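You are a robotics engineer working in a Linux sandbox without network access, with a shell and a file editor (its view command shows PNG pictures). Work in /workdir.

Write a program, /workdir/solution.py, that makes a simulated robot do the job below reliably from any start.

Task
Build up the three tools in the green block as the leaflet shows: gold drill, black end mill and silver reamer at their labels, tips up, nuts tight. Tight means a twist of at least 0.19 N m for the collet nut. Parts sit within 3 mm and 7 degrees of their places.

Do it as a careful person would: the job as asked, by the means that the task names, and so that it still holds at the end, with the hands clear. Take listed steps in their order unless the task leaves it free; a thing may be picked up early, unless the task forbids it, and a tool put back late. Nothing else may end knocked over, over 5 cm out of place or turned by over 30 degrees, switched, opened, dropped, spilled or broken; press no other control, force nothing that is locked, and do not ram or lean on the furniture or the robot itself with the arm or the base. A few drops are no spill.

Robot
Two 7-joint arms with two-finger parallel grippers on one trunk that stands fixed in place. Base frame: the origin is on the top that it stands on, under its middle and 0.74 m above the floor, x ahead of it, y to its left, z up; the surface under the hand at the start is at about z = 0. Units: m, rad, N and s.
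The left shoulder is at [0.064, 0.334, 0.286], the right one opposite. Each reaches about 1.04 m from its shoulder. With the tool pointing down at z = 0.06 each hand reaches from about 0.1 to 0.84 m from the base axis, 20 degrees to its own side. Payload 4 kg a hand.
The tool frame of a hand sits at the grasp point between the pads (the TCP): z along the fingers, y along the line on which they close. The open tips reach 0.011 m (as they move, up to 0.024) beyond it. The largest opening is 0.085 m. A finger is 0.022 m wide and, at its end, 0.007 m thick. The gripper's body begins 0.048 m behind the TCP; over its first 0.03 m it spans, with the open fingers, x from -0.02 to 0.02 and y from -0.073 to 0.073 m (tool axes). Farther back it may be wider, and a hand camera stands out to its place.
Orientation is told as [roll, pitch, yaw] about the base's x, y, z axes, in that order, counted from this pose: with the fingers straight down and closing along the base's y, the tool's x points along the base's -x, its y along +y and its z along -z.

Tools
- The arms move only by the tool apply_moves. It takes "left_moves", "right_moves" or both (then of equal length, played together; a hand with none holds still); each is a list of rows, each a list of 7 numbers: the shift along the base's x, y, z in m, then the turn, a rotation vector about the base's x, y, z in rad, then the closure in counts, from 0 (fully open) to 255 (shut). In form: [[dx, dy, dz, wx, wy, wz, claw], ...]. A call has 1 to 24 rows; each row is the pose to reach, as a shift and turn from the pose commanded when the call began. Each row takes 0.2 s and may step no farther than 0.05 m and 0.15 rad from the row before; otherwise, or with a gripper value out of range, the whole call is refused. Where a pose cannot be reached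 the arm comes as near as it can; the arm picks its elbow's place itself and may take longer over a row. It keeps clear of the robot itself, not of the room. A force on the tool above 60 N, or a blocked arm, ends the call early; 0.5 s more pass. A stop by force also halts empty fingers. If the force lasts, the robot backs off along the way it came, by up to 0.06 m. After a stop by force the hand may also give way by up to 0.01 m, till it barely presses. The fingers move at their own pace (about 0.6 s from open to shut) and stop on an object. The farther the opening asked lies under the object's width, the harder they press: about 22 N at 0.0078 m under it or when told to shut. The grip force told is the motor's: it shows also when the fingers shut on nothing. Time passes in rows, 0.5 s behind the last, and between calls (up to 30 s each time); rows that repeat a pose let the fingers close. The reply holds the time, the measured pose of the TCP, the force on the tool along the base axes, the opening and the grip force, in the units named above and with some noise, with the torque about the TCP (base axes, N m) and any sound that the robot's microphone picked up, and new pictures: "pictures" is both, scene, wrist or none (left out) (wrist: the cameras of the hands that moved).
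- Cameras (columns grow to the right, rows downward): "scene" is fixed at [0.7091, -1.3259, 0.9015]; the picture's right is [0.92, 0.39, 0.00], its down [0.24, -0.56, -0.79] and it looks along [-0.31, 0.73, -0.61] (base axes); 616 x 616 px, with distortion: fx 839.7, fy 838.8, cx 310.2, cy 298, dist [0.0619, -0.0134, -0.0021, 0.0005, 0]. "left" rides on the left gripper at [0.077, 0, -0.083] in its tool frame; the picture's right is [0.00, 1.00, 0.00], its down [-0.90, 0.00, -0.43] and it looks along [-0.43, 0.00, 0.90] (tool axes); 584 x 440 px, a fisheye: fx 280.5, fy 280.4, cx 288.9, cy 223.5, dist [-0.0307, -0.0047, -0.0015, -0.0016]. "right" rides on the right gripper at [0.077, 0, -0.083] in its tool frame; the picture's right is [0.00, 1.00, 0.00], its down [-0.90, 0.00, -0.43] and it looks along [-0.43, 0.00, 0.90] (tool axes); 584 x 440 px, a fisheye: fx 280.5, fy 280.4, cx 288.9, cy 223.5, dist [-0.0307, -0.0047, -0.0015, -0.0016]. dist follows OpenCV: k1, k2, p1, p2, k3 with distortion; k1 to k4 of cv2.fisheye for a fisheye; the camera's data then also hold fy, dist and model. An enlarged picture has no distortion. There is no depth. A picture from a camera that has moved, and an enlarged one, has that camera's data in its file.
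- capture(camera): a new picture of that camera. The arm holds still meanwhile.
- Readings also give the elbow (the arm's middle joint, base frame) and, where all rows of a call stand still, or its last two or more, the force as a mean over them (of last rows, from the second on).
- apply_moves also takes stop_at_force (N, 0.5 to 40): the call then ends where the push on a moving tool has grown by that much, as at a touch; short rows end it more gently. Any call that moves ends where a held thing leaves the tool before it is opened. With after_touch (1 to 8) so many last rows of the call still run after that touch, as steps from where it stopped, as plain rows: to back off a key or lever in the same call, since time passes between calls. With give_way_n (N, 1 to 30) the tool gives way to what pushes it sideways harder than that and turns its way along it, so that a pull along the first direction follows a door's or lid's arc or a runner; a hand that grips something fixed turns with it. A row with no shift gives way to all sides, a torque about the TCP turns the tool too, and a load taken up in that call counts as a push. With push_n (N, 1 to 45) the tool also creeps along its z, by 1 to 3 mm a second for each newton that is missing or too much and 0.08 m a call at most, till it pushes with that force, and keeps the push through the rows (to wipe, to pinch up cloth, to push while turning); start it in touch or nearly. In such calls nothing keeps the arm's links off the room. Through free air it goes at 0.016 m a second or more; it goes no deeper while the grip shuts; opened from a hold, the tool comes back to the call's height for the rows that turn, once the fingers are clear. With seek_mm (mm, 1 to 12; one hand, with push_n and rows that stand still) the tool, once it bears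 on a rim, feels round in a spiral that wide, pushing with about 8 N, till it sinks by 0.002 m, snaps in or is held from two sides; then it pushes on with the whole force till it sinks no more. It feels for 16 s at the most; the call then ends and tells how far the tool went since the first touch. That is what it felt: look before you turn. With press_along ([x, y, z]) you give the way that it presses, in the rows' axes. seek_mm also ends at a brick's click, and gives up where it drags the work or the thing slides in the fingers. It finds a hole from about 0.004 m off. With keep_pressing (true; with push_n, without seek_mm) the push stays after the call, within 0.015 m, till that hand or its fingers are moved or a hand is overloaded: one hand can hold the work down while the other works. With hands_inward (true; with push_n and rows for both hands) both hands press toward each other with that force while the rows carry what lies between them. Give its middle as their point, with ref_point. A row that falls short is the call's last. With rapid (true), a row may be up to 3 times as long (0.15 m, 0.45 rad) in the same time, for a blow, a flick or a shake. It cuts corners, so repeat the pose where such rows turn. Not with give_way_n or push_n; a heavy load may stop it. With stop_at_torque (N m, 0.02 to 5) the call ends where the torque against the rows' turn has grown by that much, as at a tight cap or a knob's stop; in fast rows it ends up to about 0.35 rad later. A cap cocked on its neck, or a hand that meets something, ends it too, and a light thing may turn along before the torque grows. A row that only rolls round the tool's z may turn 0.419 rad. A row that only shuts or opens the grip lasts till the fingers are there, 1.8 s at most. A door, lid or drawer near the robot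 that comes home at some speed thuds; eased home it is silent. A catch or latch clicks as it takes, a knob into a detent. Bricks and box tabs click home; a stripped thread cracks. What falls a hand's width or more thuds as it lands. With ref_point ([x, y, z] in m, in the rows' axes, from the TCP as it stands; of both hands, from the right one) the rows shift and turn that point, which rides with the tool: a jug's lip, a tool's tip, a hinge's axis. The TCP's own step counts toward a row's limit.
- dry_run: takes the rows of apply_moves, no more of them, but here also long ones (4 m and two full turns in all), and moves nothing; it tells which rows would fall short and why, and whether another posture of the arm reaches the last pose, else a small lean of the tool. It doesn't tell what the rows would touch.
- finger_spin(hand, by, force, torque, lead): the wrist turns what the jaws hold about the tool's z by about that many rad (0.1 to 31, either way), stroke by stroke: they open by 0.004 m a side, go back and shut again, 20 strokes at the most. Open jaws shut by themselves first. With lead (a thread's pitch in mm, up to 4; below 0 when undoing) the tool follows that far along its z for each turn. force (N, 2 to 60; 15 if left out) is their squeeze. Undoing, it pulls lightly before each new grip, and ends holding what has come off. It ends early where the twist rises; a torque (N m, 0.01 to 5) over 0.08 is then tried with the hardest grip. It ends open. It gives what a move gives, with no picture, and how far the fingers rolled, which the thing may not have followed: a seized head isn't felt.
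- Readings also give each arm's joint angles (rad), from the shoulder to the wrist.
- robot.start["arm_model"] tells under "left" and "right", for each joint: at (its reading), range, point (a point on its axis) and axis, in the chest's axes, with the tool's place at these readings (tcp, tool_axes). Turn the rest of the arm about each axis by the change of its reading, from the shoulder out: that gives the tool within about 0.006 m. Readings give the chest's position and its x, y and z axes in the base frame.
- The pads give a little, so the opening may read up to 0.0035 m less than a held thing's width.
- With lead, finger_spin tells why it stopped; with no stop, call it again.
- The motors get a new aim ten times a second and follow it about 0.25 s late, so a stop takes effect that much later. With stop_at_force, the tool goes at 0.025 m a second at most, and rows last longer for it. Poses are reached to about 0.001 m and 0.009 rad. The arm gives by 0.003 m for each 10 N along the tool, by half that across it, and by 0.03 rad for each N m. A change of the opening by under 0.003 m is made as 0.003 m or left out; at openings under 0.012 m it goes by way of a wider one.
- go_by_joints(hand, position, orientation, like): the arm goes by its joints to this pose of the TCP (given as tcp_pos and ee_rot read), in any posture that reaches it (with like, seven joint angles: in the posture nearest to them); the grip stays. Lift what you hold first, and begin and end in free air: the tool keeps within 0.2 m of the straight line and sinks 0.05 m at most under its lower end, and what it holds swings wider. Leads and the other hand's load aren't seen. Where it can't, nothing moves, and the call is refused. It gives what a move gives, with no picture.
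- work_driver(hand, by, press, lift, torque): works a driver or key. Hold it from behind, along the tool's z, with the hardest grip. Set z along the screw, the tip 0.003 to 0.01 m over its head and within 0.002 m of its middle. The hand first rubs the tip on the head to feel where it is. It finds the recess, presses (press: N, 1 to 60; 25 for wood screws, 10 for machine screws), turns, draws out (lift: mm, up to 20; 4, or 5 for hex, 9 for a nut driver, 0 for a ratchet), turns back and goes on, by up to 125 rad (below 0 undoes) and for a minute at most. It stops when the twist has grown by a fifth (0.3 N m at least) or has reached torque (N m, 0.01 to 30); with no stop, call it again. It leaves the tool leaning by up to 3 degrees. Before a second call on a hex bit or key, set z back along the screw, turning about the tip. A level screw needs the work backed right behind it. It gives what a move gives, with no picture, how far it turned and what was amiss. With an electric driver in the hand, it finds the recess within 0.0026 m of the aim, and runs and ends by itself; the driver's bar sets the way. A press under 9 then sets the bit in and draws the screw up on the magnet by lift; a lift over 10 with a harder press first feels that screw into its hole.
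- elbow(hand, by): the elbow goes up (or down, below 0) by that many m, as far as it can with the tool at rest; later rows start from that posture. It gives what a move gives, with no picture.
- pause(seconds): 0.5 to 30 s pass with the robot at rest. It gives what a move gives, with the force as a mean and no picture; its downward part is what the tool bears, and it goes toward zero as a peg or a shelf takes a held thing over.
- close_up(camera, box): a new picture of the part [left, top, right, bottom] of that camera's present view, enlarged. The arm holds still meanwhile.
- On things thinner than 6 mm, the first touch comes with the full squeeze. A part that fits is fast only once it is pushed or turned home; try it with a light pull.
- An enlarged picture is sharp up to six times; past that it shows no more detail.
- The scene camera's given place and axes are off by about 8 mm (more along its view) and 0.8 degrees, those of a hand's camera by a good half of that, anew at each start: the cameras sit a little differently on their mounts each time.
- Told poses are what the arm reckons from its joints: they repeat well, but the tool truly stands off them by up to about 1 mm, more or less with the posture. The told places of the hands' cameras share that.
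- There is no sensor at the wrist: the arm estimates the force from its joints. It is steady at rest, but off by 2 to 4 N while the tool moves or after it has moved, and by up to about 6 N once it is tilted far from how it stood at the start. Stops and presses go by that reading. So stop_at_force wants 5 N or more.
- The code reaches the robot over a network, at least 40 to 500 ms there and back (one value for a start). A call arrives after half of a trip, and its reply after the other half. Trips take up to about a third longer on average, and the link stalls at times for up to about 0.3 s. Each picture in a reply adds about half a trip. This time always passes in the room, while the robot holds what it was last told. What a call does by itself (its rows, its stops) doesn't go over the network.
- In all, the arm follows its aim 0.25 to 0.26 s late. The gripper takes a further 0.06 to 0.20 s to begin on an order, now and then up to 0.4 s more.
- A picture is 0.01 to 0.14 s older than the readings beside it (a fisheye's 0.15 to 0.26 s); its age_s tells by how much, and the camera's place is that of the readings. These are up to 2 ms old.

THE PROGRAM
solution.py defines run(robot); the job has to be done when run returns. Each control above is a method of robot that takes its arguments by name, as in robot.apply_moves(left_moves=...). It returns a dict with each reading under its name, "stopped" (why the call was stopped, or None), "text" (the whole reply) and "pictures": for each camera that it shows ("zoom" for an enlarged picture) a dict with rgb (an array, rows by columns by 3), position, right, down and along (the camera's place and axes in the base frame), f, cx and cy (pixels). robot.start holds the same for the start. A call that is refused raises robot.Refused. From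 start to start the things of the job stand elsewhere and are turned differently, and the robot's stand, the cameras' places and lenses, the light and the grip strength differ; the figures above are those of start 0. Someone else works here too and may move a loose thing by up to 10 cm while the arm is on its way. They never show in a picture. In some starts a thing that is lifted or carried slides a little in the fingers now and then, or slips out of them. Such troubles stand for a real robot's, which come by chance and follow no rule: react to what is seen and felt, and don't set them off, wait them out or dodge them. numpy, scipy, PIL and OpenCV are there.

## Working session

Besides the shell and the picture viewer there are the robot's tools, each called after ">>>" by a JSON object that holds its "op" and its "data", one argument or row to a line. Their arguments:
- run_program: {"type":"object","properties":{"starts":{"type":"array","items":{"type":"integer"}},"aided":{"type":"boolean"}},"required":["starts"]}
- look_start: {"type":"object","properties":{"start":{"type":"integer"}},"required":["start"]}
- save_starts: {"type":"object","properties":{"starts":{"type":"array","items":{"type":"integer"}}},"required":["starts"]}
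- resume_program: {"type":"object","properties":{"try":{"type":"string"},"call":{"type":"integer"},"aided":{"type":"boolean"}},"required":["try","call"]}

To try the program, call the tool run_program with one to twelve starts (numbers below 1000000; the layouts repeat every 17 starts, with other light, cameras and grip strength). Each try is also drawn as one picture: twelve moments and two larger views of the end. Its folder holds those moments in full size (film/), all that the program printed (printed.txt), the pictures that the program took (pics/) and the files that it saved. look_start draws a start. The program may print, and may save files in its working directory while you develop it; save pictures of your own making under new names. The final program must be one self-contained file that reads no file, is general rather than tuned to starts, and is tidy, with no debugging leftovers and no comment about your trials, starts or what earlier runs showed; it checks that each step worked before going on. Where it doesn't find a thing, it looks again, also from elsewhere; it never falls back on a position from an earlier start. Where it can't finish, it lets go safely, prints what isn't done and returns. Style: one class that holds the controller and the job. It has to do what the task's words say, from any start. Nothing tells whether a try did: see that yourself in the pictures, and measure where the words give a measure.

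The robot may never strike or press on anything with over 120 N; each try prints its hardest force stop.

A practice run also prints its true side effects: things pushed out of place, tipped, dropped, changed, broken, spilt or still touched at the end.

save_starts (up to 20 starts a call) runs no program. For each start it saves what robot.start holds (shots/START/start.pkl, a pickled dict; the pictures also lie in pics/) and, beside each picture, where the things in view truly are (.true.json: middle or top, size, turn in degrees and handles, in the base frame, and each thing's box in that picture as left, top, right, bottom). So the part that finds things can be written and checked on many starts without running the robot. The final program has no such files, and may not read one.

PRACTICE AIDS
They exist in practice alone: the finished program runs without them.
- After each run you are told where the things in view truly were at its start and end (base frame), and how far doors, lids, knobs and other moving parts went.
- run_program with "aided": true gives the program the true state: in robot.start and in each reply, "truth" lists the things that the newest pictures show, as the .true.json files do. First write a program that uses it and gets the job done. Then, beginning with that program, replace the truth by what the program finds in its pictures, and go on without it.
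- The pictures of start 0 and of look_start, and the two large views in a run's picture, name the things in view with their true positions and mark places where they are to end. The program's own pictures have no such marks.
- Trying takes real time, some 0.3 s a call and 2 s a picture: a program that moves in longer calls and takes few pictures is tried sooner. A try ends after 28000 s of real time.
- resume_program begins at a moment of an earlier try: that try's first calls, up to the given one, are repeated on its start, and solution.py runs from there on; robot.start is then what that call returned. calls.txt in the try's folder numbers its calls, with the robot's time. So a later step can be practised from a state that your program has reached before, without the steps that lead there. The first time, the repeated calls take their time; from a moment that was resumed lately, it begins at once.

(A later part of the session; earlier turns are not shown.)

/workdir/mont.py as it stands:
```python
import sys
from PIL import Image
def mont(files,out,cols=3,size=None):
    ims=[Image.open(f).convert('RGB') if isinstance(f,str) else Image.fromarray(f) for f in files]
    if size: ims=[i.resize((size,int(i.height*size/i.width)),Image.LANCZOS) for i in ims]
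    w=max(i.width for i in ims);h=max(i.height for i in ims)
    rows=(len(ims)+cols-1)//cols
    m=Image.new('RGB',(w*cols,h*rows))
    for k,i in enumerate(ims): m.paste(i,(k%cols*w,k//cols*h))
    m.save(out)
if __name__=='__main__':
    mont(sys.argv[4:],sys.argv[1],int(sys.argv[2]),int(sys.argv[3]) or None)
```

```bash
cd /workdir && cat dev/parts/c_vision.py
```

```text
# ---------------------------------------------------------------- pictures

def make_view(picture, mount=np.zeros(6), hand=()):
    """A picture with its camera. What the spheres in hand cover is marked as unseen."""
    left, _, right = np.linalg.svd([picture["right"], picture["down"], picture["along"]])
    view = SimpleNamespace(rgb=picture["rgb"], told=(np.array(picture["position"]), left @ right), edges={},
                           focal=np.array([picture["f"], picture.get("fy", picture["f"])]),
                           centre=np.array([picture["cx"], picture["cy"]]),
                           fisheye=picture["dist"] if picture.get("model") == "fisheye" else None)
    set_mount(view, mount)
    view.seen = np.ones(view.rgb.shape[:2], np.float32)
    if view.fisheye is not None:
        rows, columns = np.indices(view.seen.shape)
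        view.seen[np.hypot(columns - view.centre[0], rows - view.centre[1]) > view.focal[0]] = 0
    for *centre, radius in hand:
        if (centre - view.eye) @ view.axes[2] > 1.5 * radius:
            ring = about_z(np.linspace(0, 2 * np.pi, 12))[:, 0] @ frame_along(unit(centre - view.eye)).T
            cv2.fillConvexPoly(view.seen, project(view, centre + (radius + 0.002) * ring).astype(np.int32), 0)
    return view


def set_mount(view, mount):
    """Corrects the told place of a camera by a shift and a turn in its own axes."""
    eye, axes = view.told
    view.eye, view.axes = eye + mount[:3] @ axes, Rotation.from_rotvec(mount[3:]).as_matrix() @ axes


def project(view, points):
    local = (points - view.eye.astype(points.dtype)) @ view.axes.T.astype(points.dtype)
    if view.fisheye is None:
        scale = 1 / np.maximum(local[..., 2], 1e-3)
    else:
        off_axis = np.hypot(local[..., 0], local[..., 1]) + 1e-9
        angle = np.minimum(np.arctan2(off_axis, local[..., 2]), 1.4)
        scale = angle * np.polyval(np.array([*view.fisheye[::-1], 1], points.dtype), angle * angle) / off_axis
    return local[..., :2] * scale[..., None] * view.focal.astype(points.dtype) + view.centre.astype(points.dtype)


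def read_pixels(image, pixels):
    flat = pixels.reshape(-1, 2).astype(np.float32)
    padded = np.pad(flat, ((0, -len(flat) % 1024), (0, 0))).reshape(-1, 1024, 2)
    values = cv2.remap(image, padded, None, cv2.INTER_LINEAR)
    return values.reshape(-1, *image.shape[2:])[:len(flat)].reshape(pixels.shape[:-1] + image.shape[2:])


def agreement(views, images, points):
    """The mean of the views' images at these points in space, over the views that see them."""
    total = count = 0
    for view, image in zip(views, images):
        pixels = project(view, points)
        seen = read_pixels(view.seen, pixels)
        total, count = total + seen * read_pixels(image, pixels), count + seen
    return total / np.maximum(count, 1)


def carving(views, images, points):
    """Like agreement, but over the three views that give least, so that what is only in line with a thing fades."""
    values = [np.where(read_pixels(view.seen, pixels) > 0.99, read_pixels(image, pixels), np.nan)
              for view, image in zip(views, images) for pixels in [project(view, points)]]
    return np.nansum(np.sort(values, axis=0)[:3], axis=0) / 3


def colour_lead(view, channel):
    """From 0 to 1: how clearly one of red, green and blue leads the other two."""
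    rgb = cv2.GaussianBlur(view.rgb.astype(np.float32), (0, 0), 0.7)
    lead = (rgb[..., channel] - np.delete(rgb, channel, -1).max(-1)) / (rgb[..., channel] + 10)
    return np.clip(lead / 0.25, 0, 1)


def paleness(view):
    """The logarithm of the picture's whiteness, without its thin dark print."""
    return 2 * np.log(cv2.morphologyEx(view.rgb.min(-1), cv2.MORPH_CLOSE, np.ones((7, 7))) + np.float32(20))


def edge_field(view, blur):
    """Sharp edges as vectors of twice their angle, about 1 long whatever their contrast; blur is in radians."""
    if blur not in view.edges:
        focal = view.focal[0]
        sharp = max(0.7, 0.0006 * focal)
        image = cv2.GaussianBlur(np.log(view.rgb.astype(np.float32) + 20), (0, 0), sharp)
        image -= cv2.GaussianBlur(image, (0, 0), 4 * sharp)
        dx, dy = (cv2.Sobel(image, cv2.CV_32F, i, 1 - i, scale=sharp / 8) for i in (1, 0))
        field = np.stack([(dx * dx - dy * dy).mean(-1), 2 * (dx * dy).mean(-1)], -1)
        strength = (dx * dx + dy * dy).mean(-1)
        reach = 2 * int(2 * sharp) + 1
        field *= (view.seen / (cv2.dilate(strength, np.ones((reach, reach))) + 0.011 ** 2))[..., None]
        view.edges[blur] = cv2.GaussianBlur(field, (0, 0), blur * focal) * np.float32(np.hypot(1, blur * focal / sharp))
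    return view.edges[blur]


def clutter(view):
    """How thickly the edges lie, as they do round a small part."""
    return cv2.GaussianBlur(np.linalg.norm(edge_field(view, 0.002), axis=-1), (0, 0), 0.02 * view.focal[0])


def in_sight(kind, points, sight):
    """Which points, in a thing's own frame, its body leaves open to view from this direction."""
    rays = points + np.multiply.outer(np.geomspace(0.001, 0.08, 24), np.broadcast_to(sight, points.shape))
    wall = np.interp(rays[..., 2], *np.transpose(KINDS[kind].profile), left=0, right=0)
    return ~(np.hypot(rays[..., 0], rays[..., 1]) < wall - 0.0003).any(0)


@lru_cache(maxsize=None)
def contours(kind, hidden, count):
    """The edges that show on a thing whose lowest part is hidden, as pairs of neighbouring points: so many across
    it, then as many along it. One set for every 4 degrees between its axis and the camera, which is towards +x."""
    profile = np.array(KINDS[kind].profile)
    bends = np.diff(np.arctan2(*np.diff(profile, axis=0).T), prepend=np.inf, append=np.inf)
    points, tangents = [], []
    for height, radius in [*profile[np.abs(bends) > 0.3], *[(hidden, np.interp(hidden, *profile.T))] * (hidden > 0)]:
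        ring = about_z(np.arange(0, 2 * np.pi, 0.0005 / radius))
        points.append(ring[:, :, 0] * radius + height * UP)
        tangents.append(ring[:, :, 1])
    for low, high in zip(profile, profile[1:]):
        side = np.linspace(low, high, int((high[0] - low[0]) / 0.0005))
        for sign in (-1, 1):
            points.append(np.c_[0 * side[:, 0], sign * side[:, 1], side[:, 0]])
            tangents.append(np.tile(unit(np.array([0, sign * (high[1] - low[1]), high[0] - low[0]])), (len(side), 1)))
    points, tangents = np.vstack(points), np.vstack(tangents)
    table = []
    for angle in np.radians(np.arange(0, 181, 4)):
        sight = np.array([np.sin(angle), 0, np.cos(angle)])
        extent = np.linalg.norm(np.cross(tangents, sight), axis=1)
        shown = extent * in_sight(kind, points, sight) * (points[:, 2] >= hidden)
        crosswise = np.abs(tangents[:, 1]) > 0.7 * extent
        lengths = [np.cumsum(shown * group + 1e-9) for group in (crosswise, ~crosswise)]
        chosen = np.hstack([np.searchsorted(run, (np.arange(count) + 0.5) / count * run[-1]) for run in lengths])
        table.append([points[chosen], points[chosen] + 0.0005 * tangents[chosen]])
    return np.array(table, np.float32)


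def edge_match(view, points, onward, blur):
    """How well the picture's edges run from each point towards its onward neighbour, from -1 to 1."""
    pixels = project(view, points)
    run = project(view, onward) - pixels
    x, y = run[..., 0], run[..., 1]
    field = read_pixels(edge_field(view, blur), pixels)
    return (field[..., 0] * (y * y - x * x) - field[..., 1] * 2 * x * y) / (x * x + y * y + 1e-9)


def outline_match(kind, feet, axes, view, blur, hidden=0.0, count=64):
    """How well a thing's outline lies on the picture's edges, for each of many places and directions."""
    sight = unit(view.eye - feet - axes * length_of(kind) * 0.7)
    steps = np.rint(np.degrees(np.arccos(np.clip((sight * axes).sum(-1), -1, 1))) / 4).astype(int)
    frames = frame_along(axes, sight).transpose(0, 2, 1).astype(np.float32)
    points = contours(kind, hidden, count)[steps] @ frames[:, None] + feet[:, None, None].astype(np.float32)
    across, along = edge_match(view, points[:, 0], points[:, 1], blur).reshape(-1, 2, count).mean(-1).T
    return (across + along) / 2 - 0.3 * np.abs(across - along)


def maximise(score, spread, rounds=6, tries=160):
    """The offset with the best score, by drawing offsets ever closer round the best ones so far."""
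    random = np.random.default_rng(0)
    mean, shape = np.zeros(len(spread)), np.diag(spread)
    for _ in range(rounds):
        drawn = np.vstack([mean, mean + random.standard_normal((tries, len(shape))) @ shape])
        best = drawn[np.argsort(-score(drawn))[:tries // 10]]
        mean = best[:4].mean(0)
        shape = np.linalg.qr(np.vstack([(best - mean) / np.sqrt(len(best)), 0.25 * shape]), mode="r")
    return mean


def find_block(views, level):
    """The block's [x, y, yaw], roughly, from the largest green patch; None if there is none."""
    points = grid(np.arange(-0.2, 0.9, 0.004), np.arange(-0.8, 0.8, 0.004), [BLOCK[2]]).reshape(275, 400, 3)
    green = np.uint8(agreement(views, [colour_lead(view, 1) for view in views], points) > level)
    green = cv2.morphologyEx(cv2.morphologyEx(green, cv2.MORPH_OPEN, np.ones((2, 2))), cv2.MORPH_CLOSE, np.ones((5, 5)))
    count, labels, stats, _ = cv2.connectedComponentsWithStats(green)
    if count < 2 or stats[1:, 4].max() < 300:
        return None
    centre, size, angle = cv2.minAreaRect(np.float32(points[labels == 1 + stats[1:, 4].argmax()][:, :2]))
    yaw = np.radians(angle + 90 * (size[0] < size[1]))
    outward = centre - SHOULDERS["left" if centre[1] > 0 else "right"][:2]
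    return np.array([*centre, yaw + np.pi * (about_z(yaw)[:2, 1] @ outward < 0)])


def sockets_of(block):
    return on_bench(block, [[step * SOCKET_PITCH, 0, BLOCK[2]] for step in (-1, 0, 1)])


def find_socket(view, centre, yaw, reach):
    """The pixel of a socket's middle, from the green round its steel rim, or None."""
    green = colour_lead(view, 1)
    spokes = about_z(yaw + np.radians(np.r_[40:141:5, 220:321:5]))[:, :, 0]

    def green_at(shifts, radius):
        return read_pixels(green, project(view, centre + np.c_[shifts, 0 * shifts[:, 0]][:, None] + radius * spokes))

    def contrast(shifts, band):
        return (green_at(shifts, SOCKET_RADIUS + band) - green_at(shifts, SOCKET_RADIUS - band)).mean(-1)

    if read_pixels(view.seen, project(view, centre + SOCKET_RADIUS * spokes)).mean() < 0.85:
        return None
    shifts = grid(*[np.arange(-reach, reach, 0.0008)] * 2)
    shift = shifts[np.argmax(contrast(shifts, 0.001) + contrast(shifts, 0.003) + contrast(shifts, 0.006))]
    shift = shift + maximise(lambda more: contrast(shift + more, 0.0005), [0.0006] * 2, 4, 60)
    return project(view, centre + [*shift, 0]) if contrast(shift[None], 0.001)[0] > 0.3 else None


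def calibrate(views, block, mount):
    """The block's [x, y, yaw] and the camera's mount that bring the sockets together in all views."""
    values = np.r_[block, mount]

    def misfit(values):
        sockets, errors = sockets_of(values[:3]), []
        for view, index, pixel in sightings:
            set_mount(view, values[3:])
            errors += [*(project(view, sockets[index]) - pixel) / view.focal * 300]
        return np.r_[errors, values[3:6] * 30, values[6:] * 15]

    for reach in (0.018, 0.004):
        sightings = [(view, index, pixel) for view in views for index, socket in enumerate(sockets_of(values[:3]))
                     if (pixel := find_socket(view, socket, values[2], reach)) is not None]
        if len(sightings) < 6:
            raise RuntimeError("the block's sockets can't be made out")
        values = least_squares(misfit, values, loss="cauchy", f_scale=reach * 100, x_scale=0.001).x
        for view in views:
            set_mount(view, values[3:])
    return values[:3], values[3:]


def fit_panel(views, images, middle, across, along, guesses):
    """[x, y, yaw] and contrast of a rectangular face that is bright in the images, starting from the best guess.
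    The face is given by its middle and its two half sides, in the thing's own frame."""
    t = np.linspace(-0.95, 0.95, 10)[:, None]
    sides = [(out, run) for out, run in ((across, along), (along, across)) for out in (out, -np.array(out))]
    border = np.vstack([np.add(middle, out) + t * run for out, run in sides])
    outward = np.vstack([unit(out + 0 * t) for out, _ in sides])

    def contrast(places, band):
        turned = np.stack([border - band * outward, border + band * outward])[:, None] @ about_z(-places[:, 2])
        points, total = (turned + (places * [1, 1, 0])[:, None]).astype(np.float32), 0
        for view, image in zip(views, images):
            pixels = project(view, points)
            inside, outside = read_pixels(image, pixels)
            total = total + np.clip(inside - outside, -0.7, 0.7) * read_pixels(view.seen, pixels).min(0)
        return total.mean(-1) / len(views)

    place = guesses[np.argmax(contrast(guesses, 0.02))]
    for band in (0.012, 0.004):
        place = place + maximise(lambda more: contrast(place + more, band), [band, band, 8 * band], 4)
    return place, contrast(place[None], 0.008)[0]


def read_label(view, block, x):
    """How well each of the labels' words matches the print on the block's side at this x."""
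    heights, alongs = grid(np.linspace(0.012, -0.012, 49), np.linspace(-0.043, 0.043, 173)).T
    points = on_bench(block, np.c_[x + alongs, 0 * alongs - BLOCK[1] / 2, LABEL_HEIGHT + heights])
    grey = cv2.GaussianBlur(view.rgb.mean(-1).astype(np.float32), (0, 0), 1)
    ink = cv2.morphologyEx(read_pixels(grey, project(view, points)).reshape(49, 173), cv2.MORPH_BLACKHAT, np.ones((9, 9)))
    matches = []
    for words in LABELS.values():
        sheet = Image.new("L", (900, 120))
        ImageDraw.Draw(sheet).text((10, 10), words, 255, ImageFont.load_default(70), stroke_width=2)
        sheet = sheet.crop(sheet.getbbox())
        sheet = np.float32(sheet.resize((139, round(139 * sheet.height / sheet.width)), Image.LANCZOS))
        matches.append(cv2.matchTemplate(ink, cv2.GaussianBlur(sheet, (0, 0), 1), cv2.TM_CCOEFF_NORMED).max())
    return np.array(matches)


def best_pairing(scores):
    """For each row, a column of its own, so that the scores add up to the most."""
    return max(permutations(range(len(scores))), key=lambda columns: scores[range(len(scores)), columns].sum())
```

```bash
cd /workdir && cat dev/parts/d_find.py dev/common.py
```

```text
# ---------------------------------------------------------------- parts

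def length_of(kind):
    return KINDS[kind].profile[-1][0]


def width_of(kind):
    """The width between the pads that hold it."""
    return 2 * np.interp(KINDS[kind].grip, *np.transpose(KINDS[kind].profile))


def make_part(kind, foot, axis=UP, hidden=0.0):
    """A round thing; hidden is the length of it that stands in a hole, slot the direction of a chuck's slots."""
    return SimpleNamespace(kind=kind, foot=np.array(foot, float), axis=np.array(axis, float), hidden=hidden,
                           slot=frame_along(axis)[:, 0], score=0.0, view=None)


def moved(part, turn, shift):
    part = copy(part)
    part.foot, part.axis, part.slot = turn @ part.foot + shift, turn @ part.axis, turn @ part.slot
    return part


def middle_of(part):
    return part.foot + part.axis * length_of(part.kind) / 2


def grip_of(part):
    return part.foot + part.axis * KINDS[part.kind].grip


def shape_of(part):
    """Distance functions of the cylinders that a part is made of."""
    profile = KINDS[part.kind].profile
    return [cylinder(part.foot + low * part.axis, part.foot + high * part.axis, max(lower, upper))
            for (low, lower), (high, upper) in zip(profile, profile[1:]) if high > low]


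def spheres_of(part):
    """Rows of [x, y, z, radius] that cover a part's surface."""
    ring = about_z(np.radians(np.arange(0, 360, 60)))[:, :, 0] @ frame_along(part.axis).T
    points = [part.foot + height * part.axis + (radius - 0.003) * ring for height, radius in KINDS[part.kind].profile]
    points = np.vstack([*points, np.linspace(part.foot, grip_of(part), 5)])
    return np.c_[points, np.full(len(points), 0.005)]


def best_views(scores, count):
    """The mean over the best few views, so that a view that is blocked does no harm."""
    return np.sort(scores, axis=0)[-count:].mean(0)


def refine(part, views, shift, turn=(), blurs=(0.003, 0.001), weight=0.0):
    """Fits a part to the views. The rows of shift (m) and of turn (rad, about its middle) tell which ways,
    and about how far, it may be off; weight holds it back where the pictures tell little."""
    shift, turn = np.reshape(shift, (-1, 3)), np.reshape(turn, (-1, 3))
    middle, half = middle_of(part), length_of(part.kind) / 2

    def placed(offsets):
        axes = Rotation.from_rotvec(offsets[:, len(shift):] @ turn).apply(part.axis)
        return middle + offsets[:, :len(shift)] @ shift - half * axes, axes

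    def match(offsets, blur):
        scores = [outline_match(part.kind, *placed(offsets), view, blur, part.hidden) for view in views]
        return best_views(scores, 3) - weight * np.log1p(offsets ** 2).sum(1)

    offset = np.zeros(len(shift) + len(turn))
    for step, blur in enumerate(blurs):
        offset = offset + maximise(lambda more: match(offset + more, blur), np.full(len(offset), 0.3 ** step),
                                   2 + len(offset), 40 * len(offset))
    feet, axes = placed(offset[None])
    fitted = copy(part)
    fitted.foot, fitted.axis, fitted.slot = feet[0], axes[0], frame_along(axes[0], part.slot)[:, 0]
    fitted.score = match(offset[None], blurs[-1])[0] + weight * np.log1p(offset ** 2).sum()
    return fitted


def scan(kind, rest, spots, views, keep):
    """The best few separate places, over the spots, for a thing that rests in this way."""
    tilt, height = rest
    hidden = 0.0 if tilt else round(max(length_of(kind) / 2 - height, 0), 3)
    turns = np.radians(np.arange(0, 360, 15)) if tilt else [0.0]
    axes = np.repeat(about_z(turns) @ [np.sin(tilt), 0, np.cos(tilt)], len(spots), 0)
    middles = np.tile(spots, (len(turns), 1)) + height * UP
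    feet = middles - axes * length_of(kind) / 2
    scores = np.zeros((len(views), len(feet)), np.float32)
    for row, view in zip(scores, views):
        shown = np.flatnonzero(read_pixels(view.seen, project(view, middles)) > 0)
        for first in range(0, len(shown), 4000):
            chunk = shown[first:first + 4000]
            row[chunk] = outline_match(kind, feet[chunk], axes[chunk], view, 0.004, hidden, 24)
    scores, found = best_views(scores, 3), []
    while len(found) < keep and scores.max(initial=0) > 0.05:
        best = scores.argmax()
        part = make_part(kind, feet[best], axes[best], hidden)
        found.append(refine(part, views, 0.002 * np.eye(3)[:2], [0.1 * UP] * bool(tilt), (0.002,)))
        scores[(np.linalg.norm(middles - middles[best], axis=1) < 0.012) & (axes @ axes[best] > 0)] = 0
    return found


def settle(part, views):
    """Fits a part closely to the views, leaving it as it rests."""
    return refine(part, views, 0.001 * np.eye(3)[:2], [0.03 * UP] * bool(part.axis[2] < 0.9), (0.002, 0.001))


def fit_in_hand(part, view, axes):
    """Where a held part really is: it may have slid between the pads, or swung about the line that joins them."""
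    x, z, swing = grid(np.arange(-4, 5) * 0.002, np.arange(-4, 11) * 0.002, np.radians(np.arange(-100, 101, 5))).T
    turns = Rotation.from_rotvec(np.outer(swing, axes[:, 1]))
    feet = grip_of(part) + np.c_[x, 0 * x, z] @ axes.T + turns.apply(part.foot - grip_of(part))
    doubt = 0.02 * np.log1p(np.c_[x / 0.002, z / 0.002, swing / 0.05] ** 2).sum(1)
    scores = outline_match(part.kind, feet, turns.apply(part.axis), view, 0.005, 0.0, 32) - doubt
    fits = []
    for index in {scores.argmax(), doubt.argmin()}:
        turn = turns[index].as_matrix()
        guess = moved(part, turn, feet[index] - turn @ part.foot)
        fit = refine(guess, [view], axes.T * [[0.001], [0.0005], [0.0007]], axes.T[:2] * 0.01, weight=0.015)
        fits.append((fit.score - doubt[index] / 2, index, fit))
    return max(fits)[-1]


def colour_of(cutter):
    """How much a cutter looks like the gold drill, the black end mill and the silver reamer."""
    view = cutter.view
    across = unit(np.cross(cutter.axis, view.eye - cutter.foot))
    heights, sides = grid(np.linspace(0.022, 0.068, 24), [-1, 1]).T
    points = cutter.foot + np.outer(heights, cutter.axis)
    body, beside = (np.median(read_pixels(view.rgb, project(view, points + np.outer(sides * out, across))), 0) + 5
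                    for out in (0.002, 0.012))
    return {"drill": 2 * np.log(body[0] / body[2]), "mill": np.log(beside.sum() / body.sum()), "reamer": 0.0}


def find_slots(chuck, views):
    """The direction in which the two slots of a chuck's flange lie: their edges show, and its rims break off."""
    notch = np.array([(0.0213, -0.00875), (0.0163, -0.00875), (0.0163, 0.00875), (0.0213, 0.00875)])
    edges = [([*a, z], [*b, z]) for a, b in zip(notch, notch[1:]) for z in (0.048, 0.064)]
    edges += [([*corner, 0.048], [*corner, 0.064]) for corner in notch[::3]]
    gaps = [([0.0228, -0.007, z], [0.0228, 0.007, z]) for z in (0.048, 0.053, 0.059, 0.064)]
    turns, frame = about_z(np.radians(np.arange(360))), frame_along(chuck.axis)
    points = np.linspace(*np.transpose(edges + gaps, (1, 0, 2)), 10)[:, None] @ turns.transpose(0, 2, 1)
    placed, score = chuck.foot + points @ frame.T, 0
    for view in views:
        match = edge_match(view, placed[:-1], placed[1:], 0.002)
        match *= in_sight("chuck", points[1:], unit(view.eye - middle_of(chuck)) @ frame)
        score = score + match.mean(0) @ np.r_[np.ones(len(edges)), -np.ones(len(gaps))]
    return frame @ turns[score.reshape(2, 180).sum(0).argmax(), :, 0]
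import sys,pickle,time,glob,os; sys.path.insert(0,'/workdir')
from mont import mont
for f in sorted(glob.glob('/workdir/dev/parts/[a-e]_*.py')): exec(compile(open(f).read(),f,'exec'))
np.set_printoptions(precision=4,suppress=True,linewidth=170)
def load(s):
    return pickle.load(open(glob.glob(f'/workdir/runs/01[78]_start{s}/pics.pkl')[0],'rb'))
def view_of(P,mount=np.zeros(6)):
    hand=()
    if 'pose' in P:
        sp=hand_spheres(P.get('width',0.0853)); hand=np.c_[P['pose'][:3]+sp[:,:3]@tool_axes(P['pose']).T,sp[:,3]]
    v=make_view(P,mount,hand); v.tag=P.get('tag'); return v
def truths(Ps):
    T={}
    for P in Ps:
        for t in P.get('truth') or []: T[(t['name'],*np.round(t['centre'],2))]=t
    return list(T.values())
STARTS=[1,2,3,4,5,6,7,9,10,12,13,16]
NAME={'collet chuck':'chuck','collet':'collet','collet nut':'nut','twist drill':'drill','end mill':'mill','reamer':'reamer'}
def draw(v,parts,im=None):
    im=v.rgb.copy() if im is None else im
    for p in parts:
        sight=unit(v.eye-p.foot-p.axis*length_of(p.kind)*.7); st=int(round(np.degrees(np.arccos(sight@p.axis))/4))
        X=contours(p.kind,p.hidden,64)[st][0]@frame_along(p.axis,sight).T+p.foot
        for k,u in enumerate(project(v,X)): cv2.circle(im,(int(u[0]*16),int(u[1]*16)),20,(255,0,0) if k<64 else (0,255,255),-1,cv2.LINE_AA,4)
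    return im
```

```bash
cd /workdir && sed -n 1,330p dev/parts/e_job.py
```

```text
class ToolBuilder:
    """Drives the arm that is nearer to the block, and builds the three tools with it.
    A step that does not work raises RuntimeError; the robot then backs off, looks again and repeats it."""

    def __init__(self, robot):
        self.robot, self.readings = robot, dict(robot.start)
        self.hand = self.shoulder = self.camera = self.block = None
        self.opening = FULL_OPENING
        self.mount = np.zeros(6)
        self.fixtures, self.tops = [], []
        self.sockets = [SimpleNamespace(x=step * SOCKET_PITCH, cutter=None, stack=[], unseated=None, tight=False)
                        for step in (0, -1, 1)]
        self.loose, self.stock_known = [], False
        self.held = self.taken_from = None

    # ------------------------------------------------------------ moving

    def call(self, control, **arguments):
        reply = getattr(self.robot, control)(**arguments)
        self.readings.update(reply)
        return reply

    def reading(self, name, hand=None):
        return np.array(self.readings[f"{hand or self.hand}_{name}"])

    def pose(self):
        return np.r_[self.reading("tcp_pos"), self.reading("ee_rot")]

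    def rows(self, path):
        pose = self.pose()
        turns = Rotation.from_matrix(tool_axes(path) @ tool_axes(pose).T).as_rotvec()
        claw = round(float(np.clip((FULL_OPENING - self.opening) / METRES_PER_COUNT, 0, 255)))
        return {f"{self.hand}_moves": [[*row, claw] for row in np.c_[path[:, :3] - pose[:3], turns].tolist()]}

    def follow(self, path, **options):
        """Moves along the poses; tells whether the move was stopped on the way."""
        while len(path):
            count = (np.cumsum(np.abs(wrap(np.diff(path[:24, 5], prepend=self.pose()[5])))) < 3).sum()
            stopped = self.call("apply_moves", **self.rows(path[:count]), **options)["stopped"]
            if self.held and self.reading("gripper_width") < width_of(self.held.kind) - 0.005:
                kind, self.held, self.stock_known = self.held.kind, None, False
                raise RuntimeError(f"the {kind} has slipped out of the fingers")
            if stopped:
                return True
            path = path[count:]
        return False

    def line_to(self, goal, step=0.03):
        """The poses along a straight line from here."""
        pose = self.pose()
        change = np.r_[goal[:3] - pose[:3], wrap(goal[3:] - pose[3:])]
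        count = int(max(np.linalg.norm(change[:3]) / step, np.abs(change[3:]).sum() / 0.14)) + 1
        return np.linspace(pose, pose + change, count + 1)[1:]

    def move(self, path):
        """Goes along the poses through free air and comes to rest."""
        if self.follow(np.vstack([path, path[-1], path[-1]])) or np.linalg.norm(self.pose()[:3] - path[-1, :3]) > 0.005:
            raise RuntimeError("the arm did not get where it should")

    def lower(self, goal):
        """Goes down to the goal, the last of the way slowly; tells whether it touched something."""
        pose = self.pose()
        slow = min(0.032, (pose[2] - goal[2]) * 2 / 3)
        heights = np.r_[np.linspace(pose[2] - goal[2], slow, 9)[1:], np.linspace(slow, 0, 17)[1:]]
        return self.follow(raised(goal, heights), stop_at_force=7)

    def grip(self, opening):
        self.opening = opening
        self.follow(np.tile(self.pose(), (2, 1)))

    def spheres(self):
        """The hand as it is now, with what it holds."""
        if self.held:
            return np.vstack([hand_spheres(width_of(self.held.kind)), spheres_of(self.held)])
        return hand_spheres(self.opening)

    def obstacles(self, ignore=()):
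        parts = self.loose + [part for socket in self.sockets for part in [*socket.stack, socket.unseated] if part]
        return self.fixtures + [piece for part in parts if not any(part is other for other in ignore)
                                for piece in shape_of(part)]

    def clearance(self, poses, spheres, ignore=(), floor=0.0):
        """How far the spheres keep from everything at each pose; below 0 also where the arm can't take the pose."""
        elbows, room, _ = arm_posture(self.shoulder, poses)
        points, upper_arm = sphere_centres(spheres, poses), (elbows - self.shoulder)[:, None]
        share = np.clip(((points - self.shoulder) * upper_arm).sum(-1) / UPPER_ARM ** 2, 0, 1)[..., None]
        gaps = np.minimum(np.linalg.norm(points - self.shoulder - share * upper_arm, axis=-1) - 0.058,
                          points[..., 2] - floor)
        for distance in self.obstacles(ignore):
            gaps = np.minimum(gaps, distance(points))
        return np.minimum((gaps - spheres[:, 3]).min(-1), np.where(room < 0, room, 1))

    def clearance_above(self, poses, rises, spheres, ignore):
        """The least clearance on the way straight up from each pose."""
        gaps = np.ones(len(poses))
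        for share in (0, 1, 0.5, 0.25, 0.75, 0.1):
            free = gaps > 0
            if free.any():
                gaps[free] = np.minimum(gaps[free], self.clearance(raised(poses, share * rises)[free], spheres, ignore))
        return gaps

    def routes(self, goal):
        """Free paths to the goal: the direct one if it will do, then ever wider detours."""
        pose, spheres, random = self.pose(), self.spheres(), np.random.default_rng(0)
        ends = np.array([to_polar(self.shoulder, end, self.block[2] + np.pi / 2) for end in (pose, goal)])
        first, last = self.clearance(np.array([pose, goal]), spheres, floor=TRAVEL_HEIGHT - 0.015) - 0.002
        for attempt in range(150):
            shares = np.sort(random.uniform(-0.3, 1.3, (2, 1)).clip(0, 1), axis=0)
            detour = random.normal([0.03, 0, 0.06, 0, 0, 0], [0.06, 0, 0.05, 0, 0.2, 0.6]) * (0.4 + attempt / 75)
            vias = ends[0] + shares * (ends[1] - ends[0]) + detour
            path = path_through(self.shoulder, [ends[0], *vias[:2 * bool(attempt)], ends[1]], 3)
            gone = np.cumsum(np.linalg.norm(np.diff(path[:, :3], axis=0, prepend=[pose[:3]]), axis=1))
            needed = np.minimum(0.012, np.minimum(first + 0.1 * gone, last + 0.1 * (gone[-1] - gone)))
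            if (self.clearance(path, spheres, floor=TRAVEL_HEIGHT - 0.015) > needed).all():
                yield path[2::3]

    def reaches(self, path):
        """Asks the robot whether it can take these poses, if need be with its elbow raised."""
        if "every row" in self.robot.dry_run(**self.rows(path))["text"]:
            return True
        self.call("elbow", hand=self.hand, by=0.2)
        return "every row" in self.robot.dry_run(**self.rows(path))["text"]

    def travel(self, goal, onward=()):
        """Goes to the goal if there is a way there and on through the further poses; tells whether it did."""
        for path in islice(self.routes(goal), 2):
            if self.reaches(np.vstack([path[::-(len(path) // 16 + 1)][::-1], *onward])):
                self.move(path)
                return True
        return False

    def back_off(self):
        """Lifts the hand clear of the work; an empty hand first opens a little."""
        if not self.held:
            self.grip(min(max(self.opening, self.reading("gripper_width") + PLAY / 2), FULL_OPENING))
        pose = self.pose()
        heights = np.arange(0, 0.175 - lowest(self.spheres(), pose), 0.01)
        if len(heights):
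            gaps = self.clearance(raised(pose, heights), self.spheres(), floor=TRAVEL_HEIGHT - 0.015)
            self.follow(self.line_to(raised(pose, heights[np.argmax(np.minimum(gaps, 0.012))])))

    # ------------------------------------------------------------ seeing

    def view_of(self, picture):
        spheres = hand_spheres(self.reading("gripper_width"))
        return make_view(picture, self.mount, np.c_[sphere_centres(spheres, self.pose()), spheres[:, 3]])

    def pixel_of(self, point):
        """Where a point shows in the hand camera now, and how far it is from it."""
        local = (point - self.pose()[:3]) @ tool_axes(self.pose())
        return project(self.camera, local), np.linalg.norm(local - self.camera.eye)

    def close_up(self, point, radius):
        pixel, distance = self.pixel_of(point)
        half = np.clip(radius / distance * self.camera.focal[0], 49, 200)
        corner = np.clip(pixel - half, 0, np.array(self.camera.seen.shape[::-1]) - 2 * half)
        reply = self.robot.close_up(camera=self.hand, box=[int(edge) for edge in [*corner, *corner + 2 * half]])
        return self.view_of(reply["pictures"]["zoom"])

    def go_to_view(self, point, distances, cost_of, floor=TRAVEL_HEIGHT):
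        """Brings the camera to a clear view of the point. cost_of rates the directions to it and the wrist's turns."""
        choices = grid(distances, np.radians(np.arange(-20, 51, 10)), np.radians(np.arange(0, 360, 15)))
        poses = poses_holding(CAMERA_PLACE + choices[:, :1] * CLEAR_SIGHT, point, choices * [0, 1, 1])
        sights, (_, room, twists) = -tool_axes(poses) @ CLEAR_SIGHT, arm_posture(self.shoulder, poses)
        rays = point + np.linspace(0.03, 0.18, 11)[:, None, None] * sights
        hidden = np.min([distance(rays).min(0) for distance in self.obstacles()], axis=0)
        costs = cost_of(sights, twists) + 4 * choices[:, 0] - 50 * np.minimum(hidden, 0.02) - 5 * np.minimum(room, 0.04)
        order = np.flatnonzero(room > 0)[np.argsort(costs[room > 0])]
        free = (pose for first in range(0, len(order), 60) for batch in [poses[order[first:first + 60]]]
                for pose in batch[self.clearance(batch, self.spheres(), floor=floor - 0.01) > 0.01])
        return any(self.travel(pose) for pose in islice(free, 0, 15, 3))

    def look_at(self, point, radius, side=None, earlier=()):
        """A close-up of the point: from this side or else from nearby, and from elsewhere than the earlier views."""
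        twist = arm_posture(self.shoulder, self.pose())[2]

        def cost_of(sights, twists):
            askew = np.abs(np.arccos(sights[:, 2]) - 0.4) if side is None else np.linalg.norm(sights - side, axis=1)
            repeated = sum(np.maximum(0.4 - np.linalg.norm(sights - unit(view.eye - point), axis=1), 0) for view in earlier)
            return 2 * askew + 5 * repeated + 0.15 * np.abs(twists - twist)

        if not self.go_to_view(point, [0.18, 0.22, 0.26, 0.31], cost_of):
            raise RuntimeError("the camera can't be brought to look there")
        return self.close_up(point, radius)

    def choose_hand(self):
        """Finds the block roughly, if need be by turning the hand cameras about, and takes the arm next to it."""
        pictures = list(self.robot.start["pictures"].values())
        for turn in (1.0, -2.0, 1.0, None):
            self.block = find_block([make_view(picture) for picture in pictures], 0.25)
            if self.block is not None or turn is None:
                break
            rows = [[0, 0, 0, 0, 0, turn * step / 8, 0] for step in range(1, 9)]
            pictures = list(self.call("apply_moves", left_moves=rows, right_moves=rows, pictures="both")["pictures"].values())
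        if self.block is None:
            raise RuntimeError("the green block is not in sight")
        self.hand = "left" if self.block[1] > 0 else "right"
        self.shoulder = SHOULDERS[self.hand]
        self.camera = make_view(self.robot.capture(camera=self.hand)["pictures"][self.hand])
        (eye, axes), pose = self.camera.told, self.pose()
        self.camera.told = (eye - pose[:3]) @ tool_axes(pose), axes @ tool_axes(pose)
        set_mount(self.camera, self.mount)
        self.fixtures = self.robot_shapes() + [slope(np.r_[on_bench(self.block, [0, 0.13, 0])[:2], self.block[2]], 0.9)]

    def robot_shapes(self):
        """The post, the base of this arm, and the other arm, which stays where it is."""
        other = "left" if self.hand == "right" else "right"
        tcp, elbow = self.reading("tcp_pos", other), self.reading("elbow", other)
        wrist = tcp - WRIST_TO_TCP * tool_axes(np.r_[tcp, self.reading("ee_rot", other)])[:, 2]
        return [cylinder(0 * UP, 0.12 * UP, 0.055), box([-0.025, 0, 0.1], np.eye(3), [0.19, 0.09, 0.04]),
                cylinder(0.1 * UP, [-0.14, 0, 0.78], 0.035), cylinder(self.shoulder * [1, 1, 0], self.shoulder + 0.05 * UP, 0.055),
                cylinder(*(tcp + np.outer([-0.07, 1.15], wrist - tcp)), 0.1), cylinder(wrist, elbow, 0.07)]

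    def survey(self, shift):
        """Wide views from all over the bench, and close-ups of the sockets while the camera is not yet calibrated."""
        side = np.sign(about_z(self.block[2])[:2, 0] @ (self.block - self.shoulder)[:2])
        wide, close = [], []
        self.opening = FULL_OPENING
        for x, y, turn in STATIONS:
            point = on_bench(self.block, [side * x + shift[0], y + shift[1], 0])
            if self.go_to_view(point, [0.35, 0.39, 0.43], lambda sights, twists: (
                    3 * np.arccos(sights[:, 2].clip(-1, 1)) + np.abs(twists - side * np.radians(turn))), 0.16):
                wide.append(self.view_of(self.robot.capture(camera=self.hand)["pictures"][self.hand]))
                for socket in sockets_of(self.block) * (not self.mount.any()):
                    pixel, distance = self.pixel_of(socket)
                    if socket.any() and distance < 0.38 and np.linalg.norm(pixel - self.camera.centre + [0, 40]) < 150:
                        close.append(self.close_up(socket, 0.06))
        if len(wide) < 3:
            raise RuntimeError("the bench can't be surveyed")
        return wide, close

    def map_fixtures(self, views):
        """Finds the two blue stands and the leaflet."""
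        def guesses(xs, ys, yaws):
            places = grid(xs, ys, np.radians(yaws))
            return on_bench(self.block, places) + self.block[2] * UP

        blue, places = [colour_lead(view, 2) for view in views], []
        for length, width, height in (PARTS_STAND, CHUCK_STAND):
            spots = guesses(np.arange(-0.6, 0.65, 0.02), np.arange(-0.3, 0.3, 0.02), [0])
            spots = spots[np.argsort(-agreement(views, blue, spots * [1, 1, 0] + height * UP))[:160]]
            fits = [fit_panel(views, blue, height * UP, [length / 2, 0, 0], [0, width / 2, 0],
                              np.vstack([spots + np.radians(first + turn) * UP for turn in range(0, 60, 15)]))
                    for first in (0, 60, 120)]
            places.append(max(fits, key=lambda fit: fit[1])[0])
        face = np.array(LEAFLET) * [0, 0.5, 0.5]
        leaflet, _ = fit_panel(views, [paleness(view) for view in views], face, [LEAFLET[0] / 2, 0, 0], face,
                               guesses(np.arange(-0.3, 0.3, 0.03), np.arange(0.08, 0.35, 0.02), np.arange(-20, 21, 8)))
        wall = np.r_[(leaflet + about_z(self.block[2]) @ [0, 0.35, 0])[:2], self.block[2]]
        self.tops = [(self.block, PLATE), (places[0], PARTS_STAND)]
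        self.fixtures = self.robot_shapes() + [slab(place, size) for place, size in self.tops] + [
            slab(self.block, BLOCK), slab(self.block, (2 * SOCKET_PITCH + 0.06, 0.016, BLOCK[2] + KEY_HEIGHT)),
            slab(places[1], CHUCK_STAND), slope(leaflet, LEAFLET[0] + 0.02), slab(wall, (3, 0.2, 2))]

    def read_labels(self):
        """Tells each socket which cutter belongs into it; returns the close-ups."""
        side = about_z(self.block[2]) @ [0, -0.6, 0.8]
        scores, views = np.zeros((3, 3)), [[], [], []]
        for index in [1, 0, 2] * 3:
            if scores[index].max() < 0.45 and not (views[index] and (scores.max(1) > 0.45).sum() > 1):
                x = self.sockets[index].x
                views[index].append(self.look_at(on_bench(self.block, [x, -0.03, 0.055]), 0.06, side, views[index]))
                scores[index] = np.maximum(scores[index], read_label(views[index][-1], self.block, x))
        if (scores.max(1) > 0.4).sum() < 2:
            raise RuntimeError("the labels can't be read")
        for socket, column in zip(self.sockets, best_pairing(scores)):
            socket.cutter = list(LABELS)[column]
        return sum(views, [])

    def spots_round(self, centre, length, width):
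        """Points on the bench, the block's plate or the parts' stand where there is room for a part."""
        spots = grid(np.arange(-length / 2, length / 2, 0.003), np.arange(-width / 2, width / 2, 0.003), [0])
        spots = on_bench(np.r_[centre[:2], self.block[2]], spots)
        for place, size in self.tops:
            spots[slab(place, size)(spots + 0.001 * UP) < 0, 2] = size[2]
        for distance in self.obstacles():
            spots = spots[distance(spots + 0.012 * UP) > 0.006]
        return spots

    def missing(self):
        """The kinds of the parts whose place is not known, one entry for each part."""
        kinds = ["chuck"] * 3 + ["nut"] * 3 + list(LABELS) + ["collet"] * 3
        for part in self.loose + [part for socket in self.sockets for part in [*socket.stack, socket.unseated] if part]:
            kinds.remove(part.kind if part.kind in kinds else next(kind for kind in kinds if kind in LABELS))
        return kinds

    def leads(self, views):
        """Places that are worth a close look, as (kinds, point, reach): outlines of standing parts, then any clutter."""
        busy, weak = [clutter(view) for view in views], []
        for kind in dict.fromkeys("drill" if kind in LABELS else kind for kind in self.missing()):
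            rest, spots = KINDS[kind].rests[0], self.spots_round(self.block, 1.25, 0.6)
            spots = spots[spots[:, 2] == PARTS_STAND[2]] if kind in LABELS else spots
            spots = spots[np.argsort(-agreement(views, busy, spots + rest[1] * UP))[:15000]]
            for part in sorted(scan(kind, rest, spots, views, 8), key=lambda part: -part.score):
                if part.score > (0.18 if kind in LABELS else 0.3):
                    yield [kind], middle_of(part), 0.012
                else:
                    weak.append(part)
        weak.sort(key=lambda part: -part.score)
        spots = self.spots_round(self.block, 1.15, 0.54) + 0.015 * UP
        thickness = carving(views, busy, spots) - 10 * np.maximum(0.012 - np.min(
            [distance(spots) for distance in self.obstacles()], axis=0), 0)
        for index in range(8):
            spot = spots[thickness.argmax()]
            thickness[np.linalg.norm(spots - spot, axis=1) < 0.035] = 0
            yield list(KINDS), spot, 0.036
            yield from [([part.kind], middle_of(part), 0.012) for part in weak[index:index + 1]]

    def inspect(self, kinds, point, reach):
        """Takes a close look for a part of these kinds near the point, and notes it down if it is there."""
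        wanted = {"drill" if kind in LABELS else kind for kind in self.missing()}.intersection(kinds)
        if not wanted or min(distance(point) for distance in self.obstacles()) < 0.003:
            return
        views, spots = [], self.spots_round(point, 2 * reach, 2 * reach)
        for _ in range(2):
            views.append(self.look_at(point, 0.05 + reach, earlier=views))
            fits = [settle(part, views[-1:]) for kind in sorted(wanted) for rest in KINDS[kind].rests
                    for part in scan(kind, rest, spots, views[-1:], 3)]
            part = max(fits, key=lambda part: part.score, default=None)
            if part and part.score > (0.28 if part.kind in LABELS else 0.36):
                part.view = views[-1]
                if part.kind == "chuck":
                    part.slot = find_slots(part, [part.view])
                part.view.edges.clear()
                self.loose.append(part)
                return
            if not part or part.score < 0.2 and reach > 0.02:
                return
```

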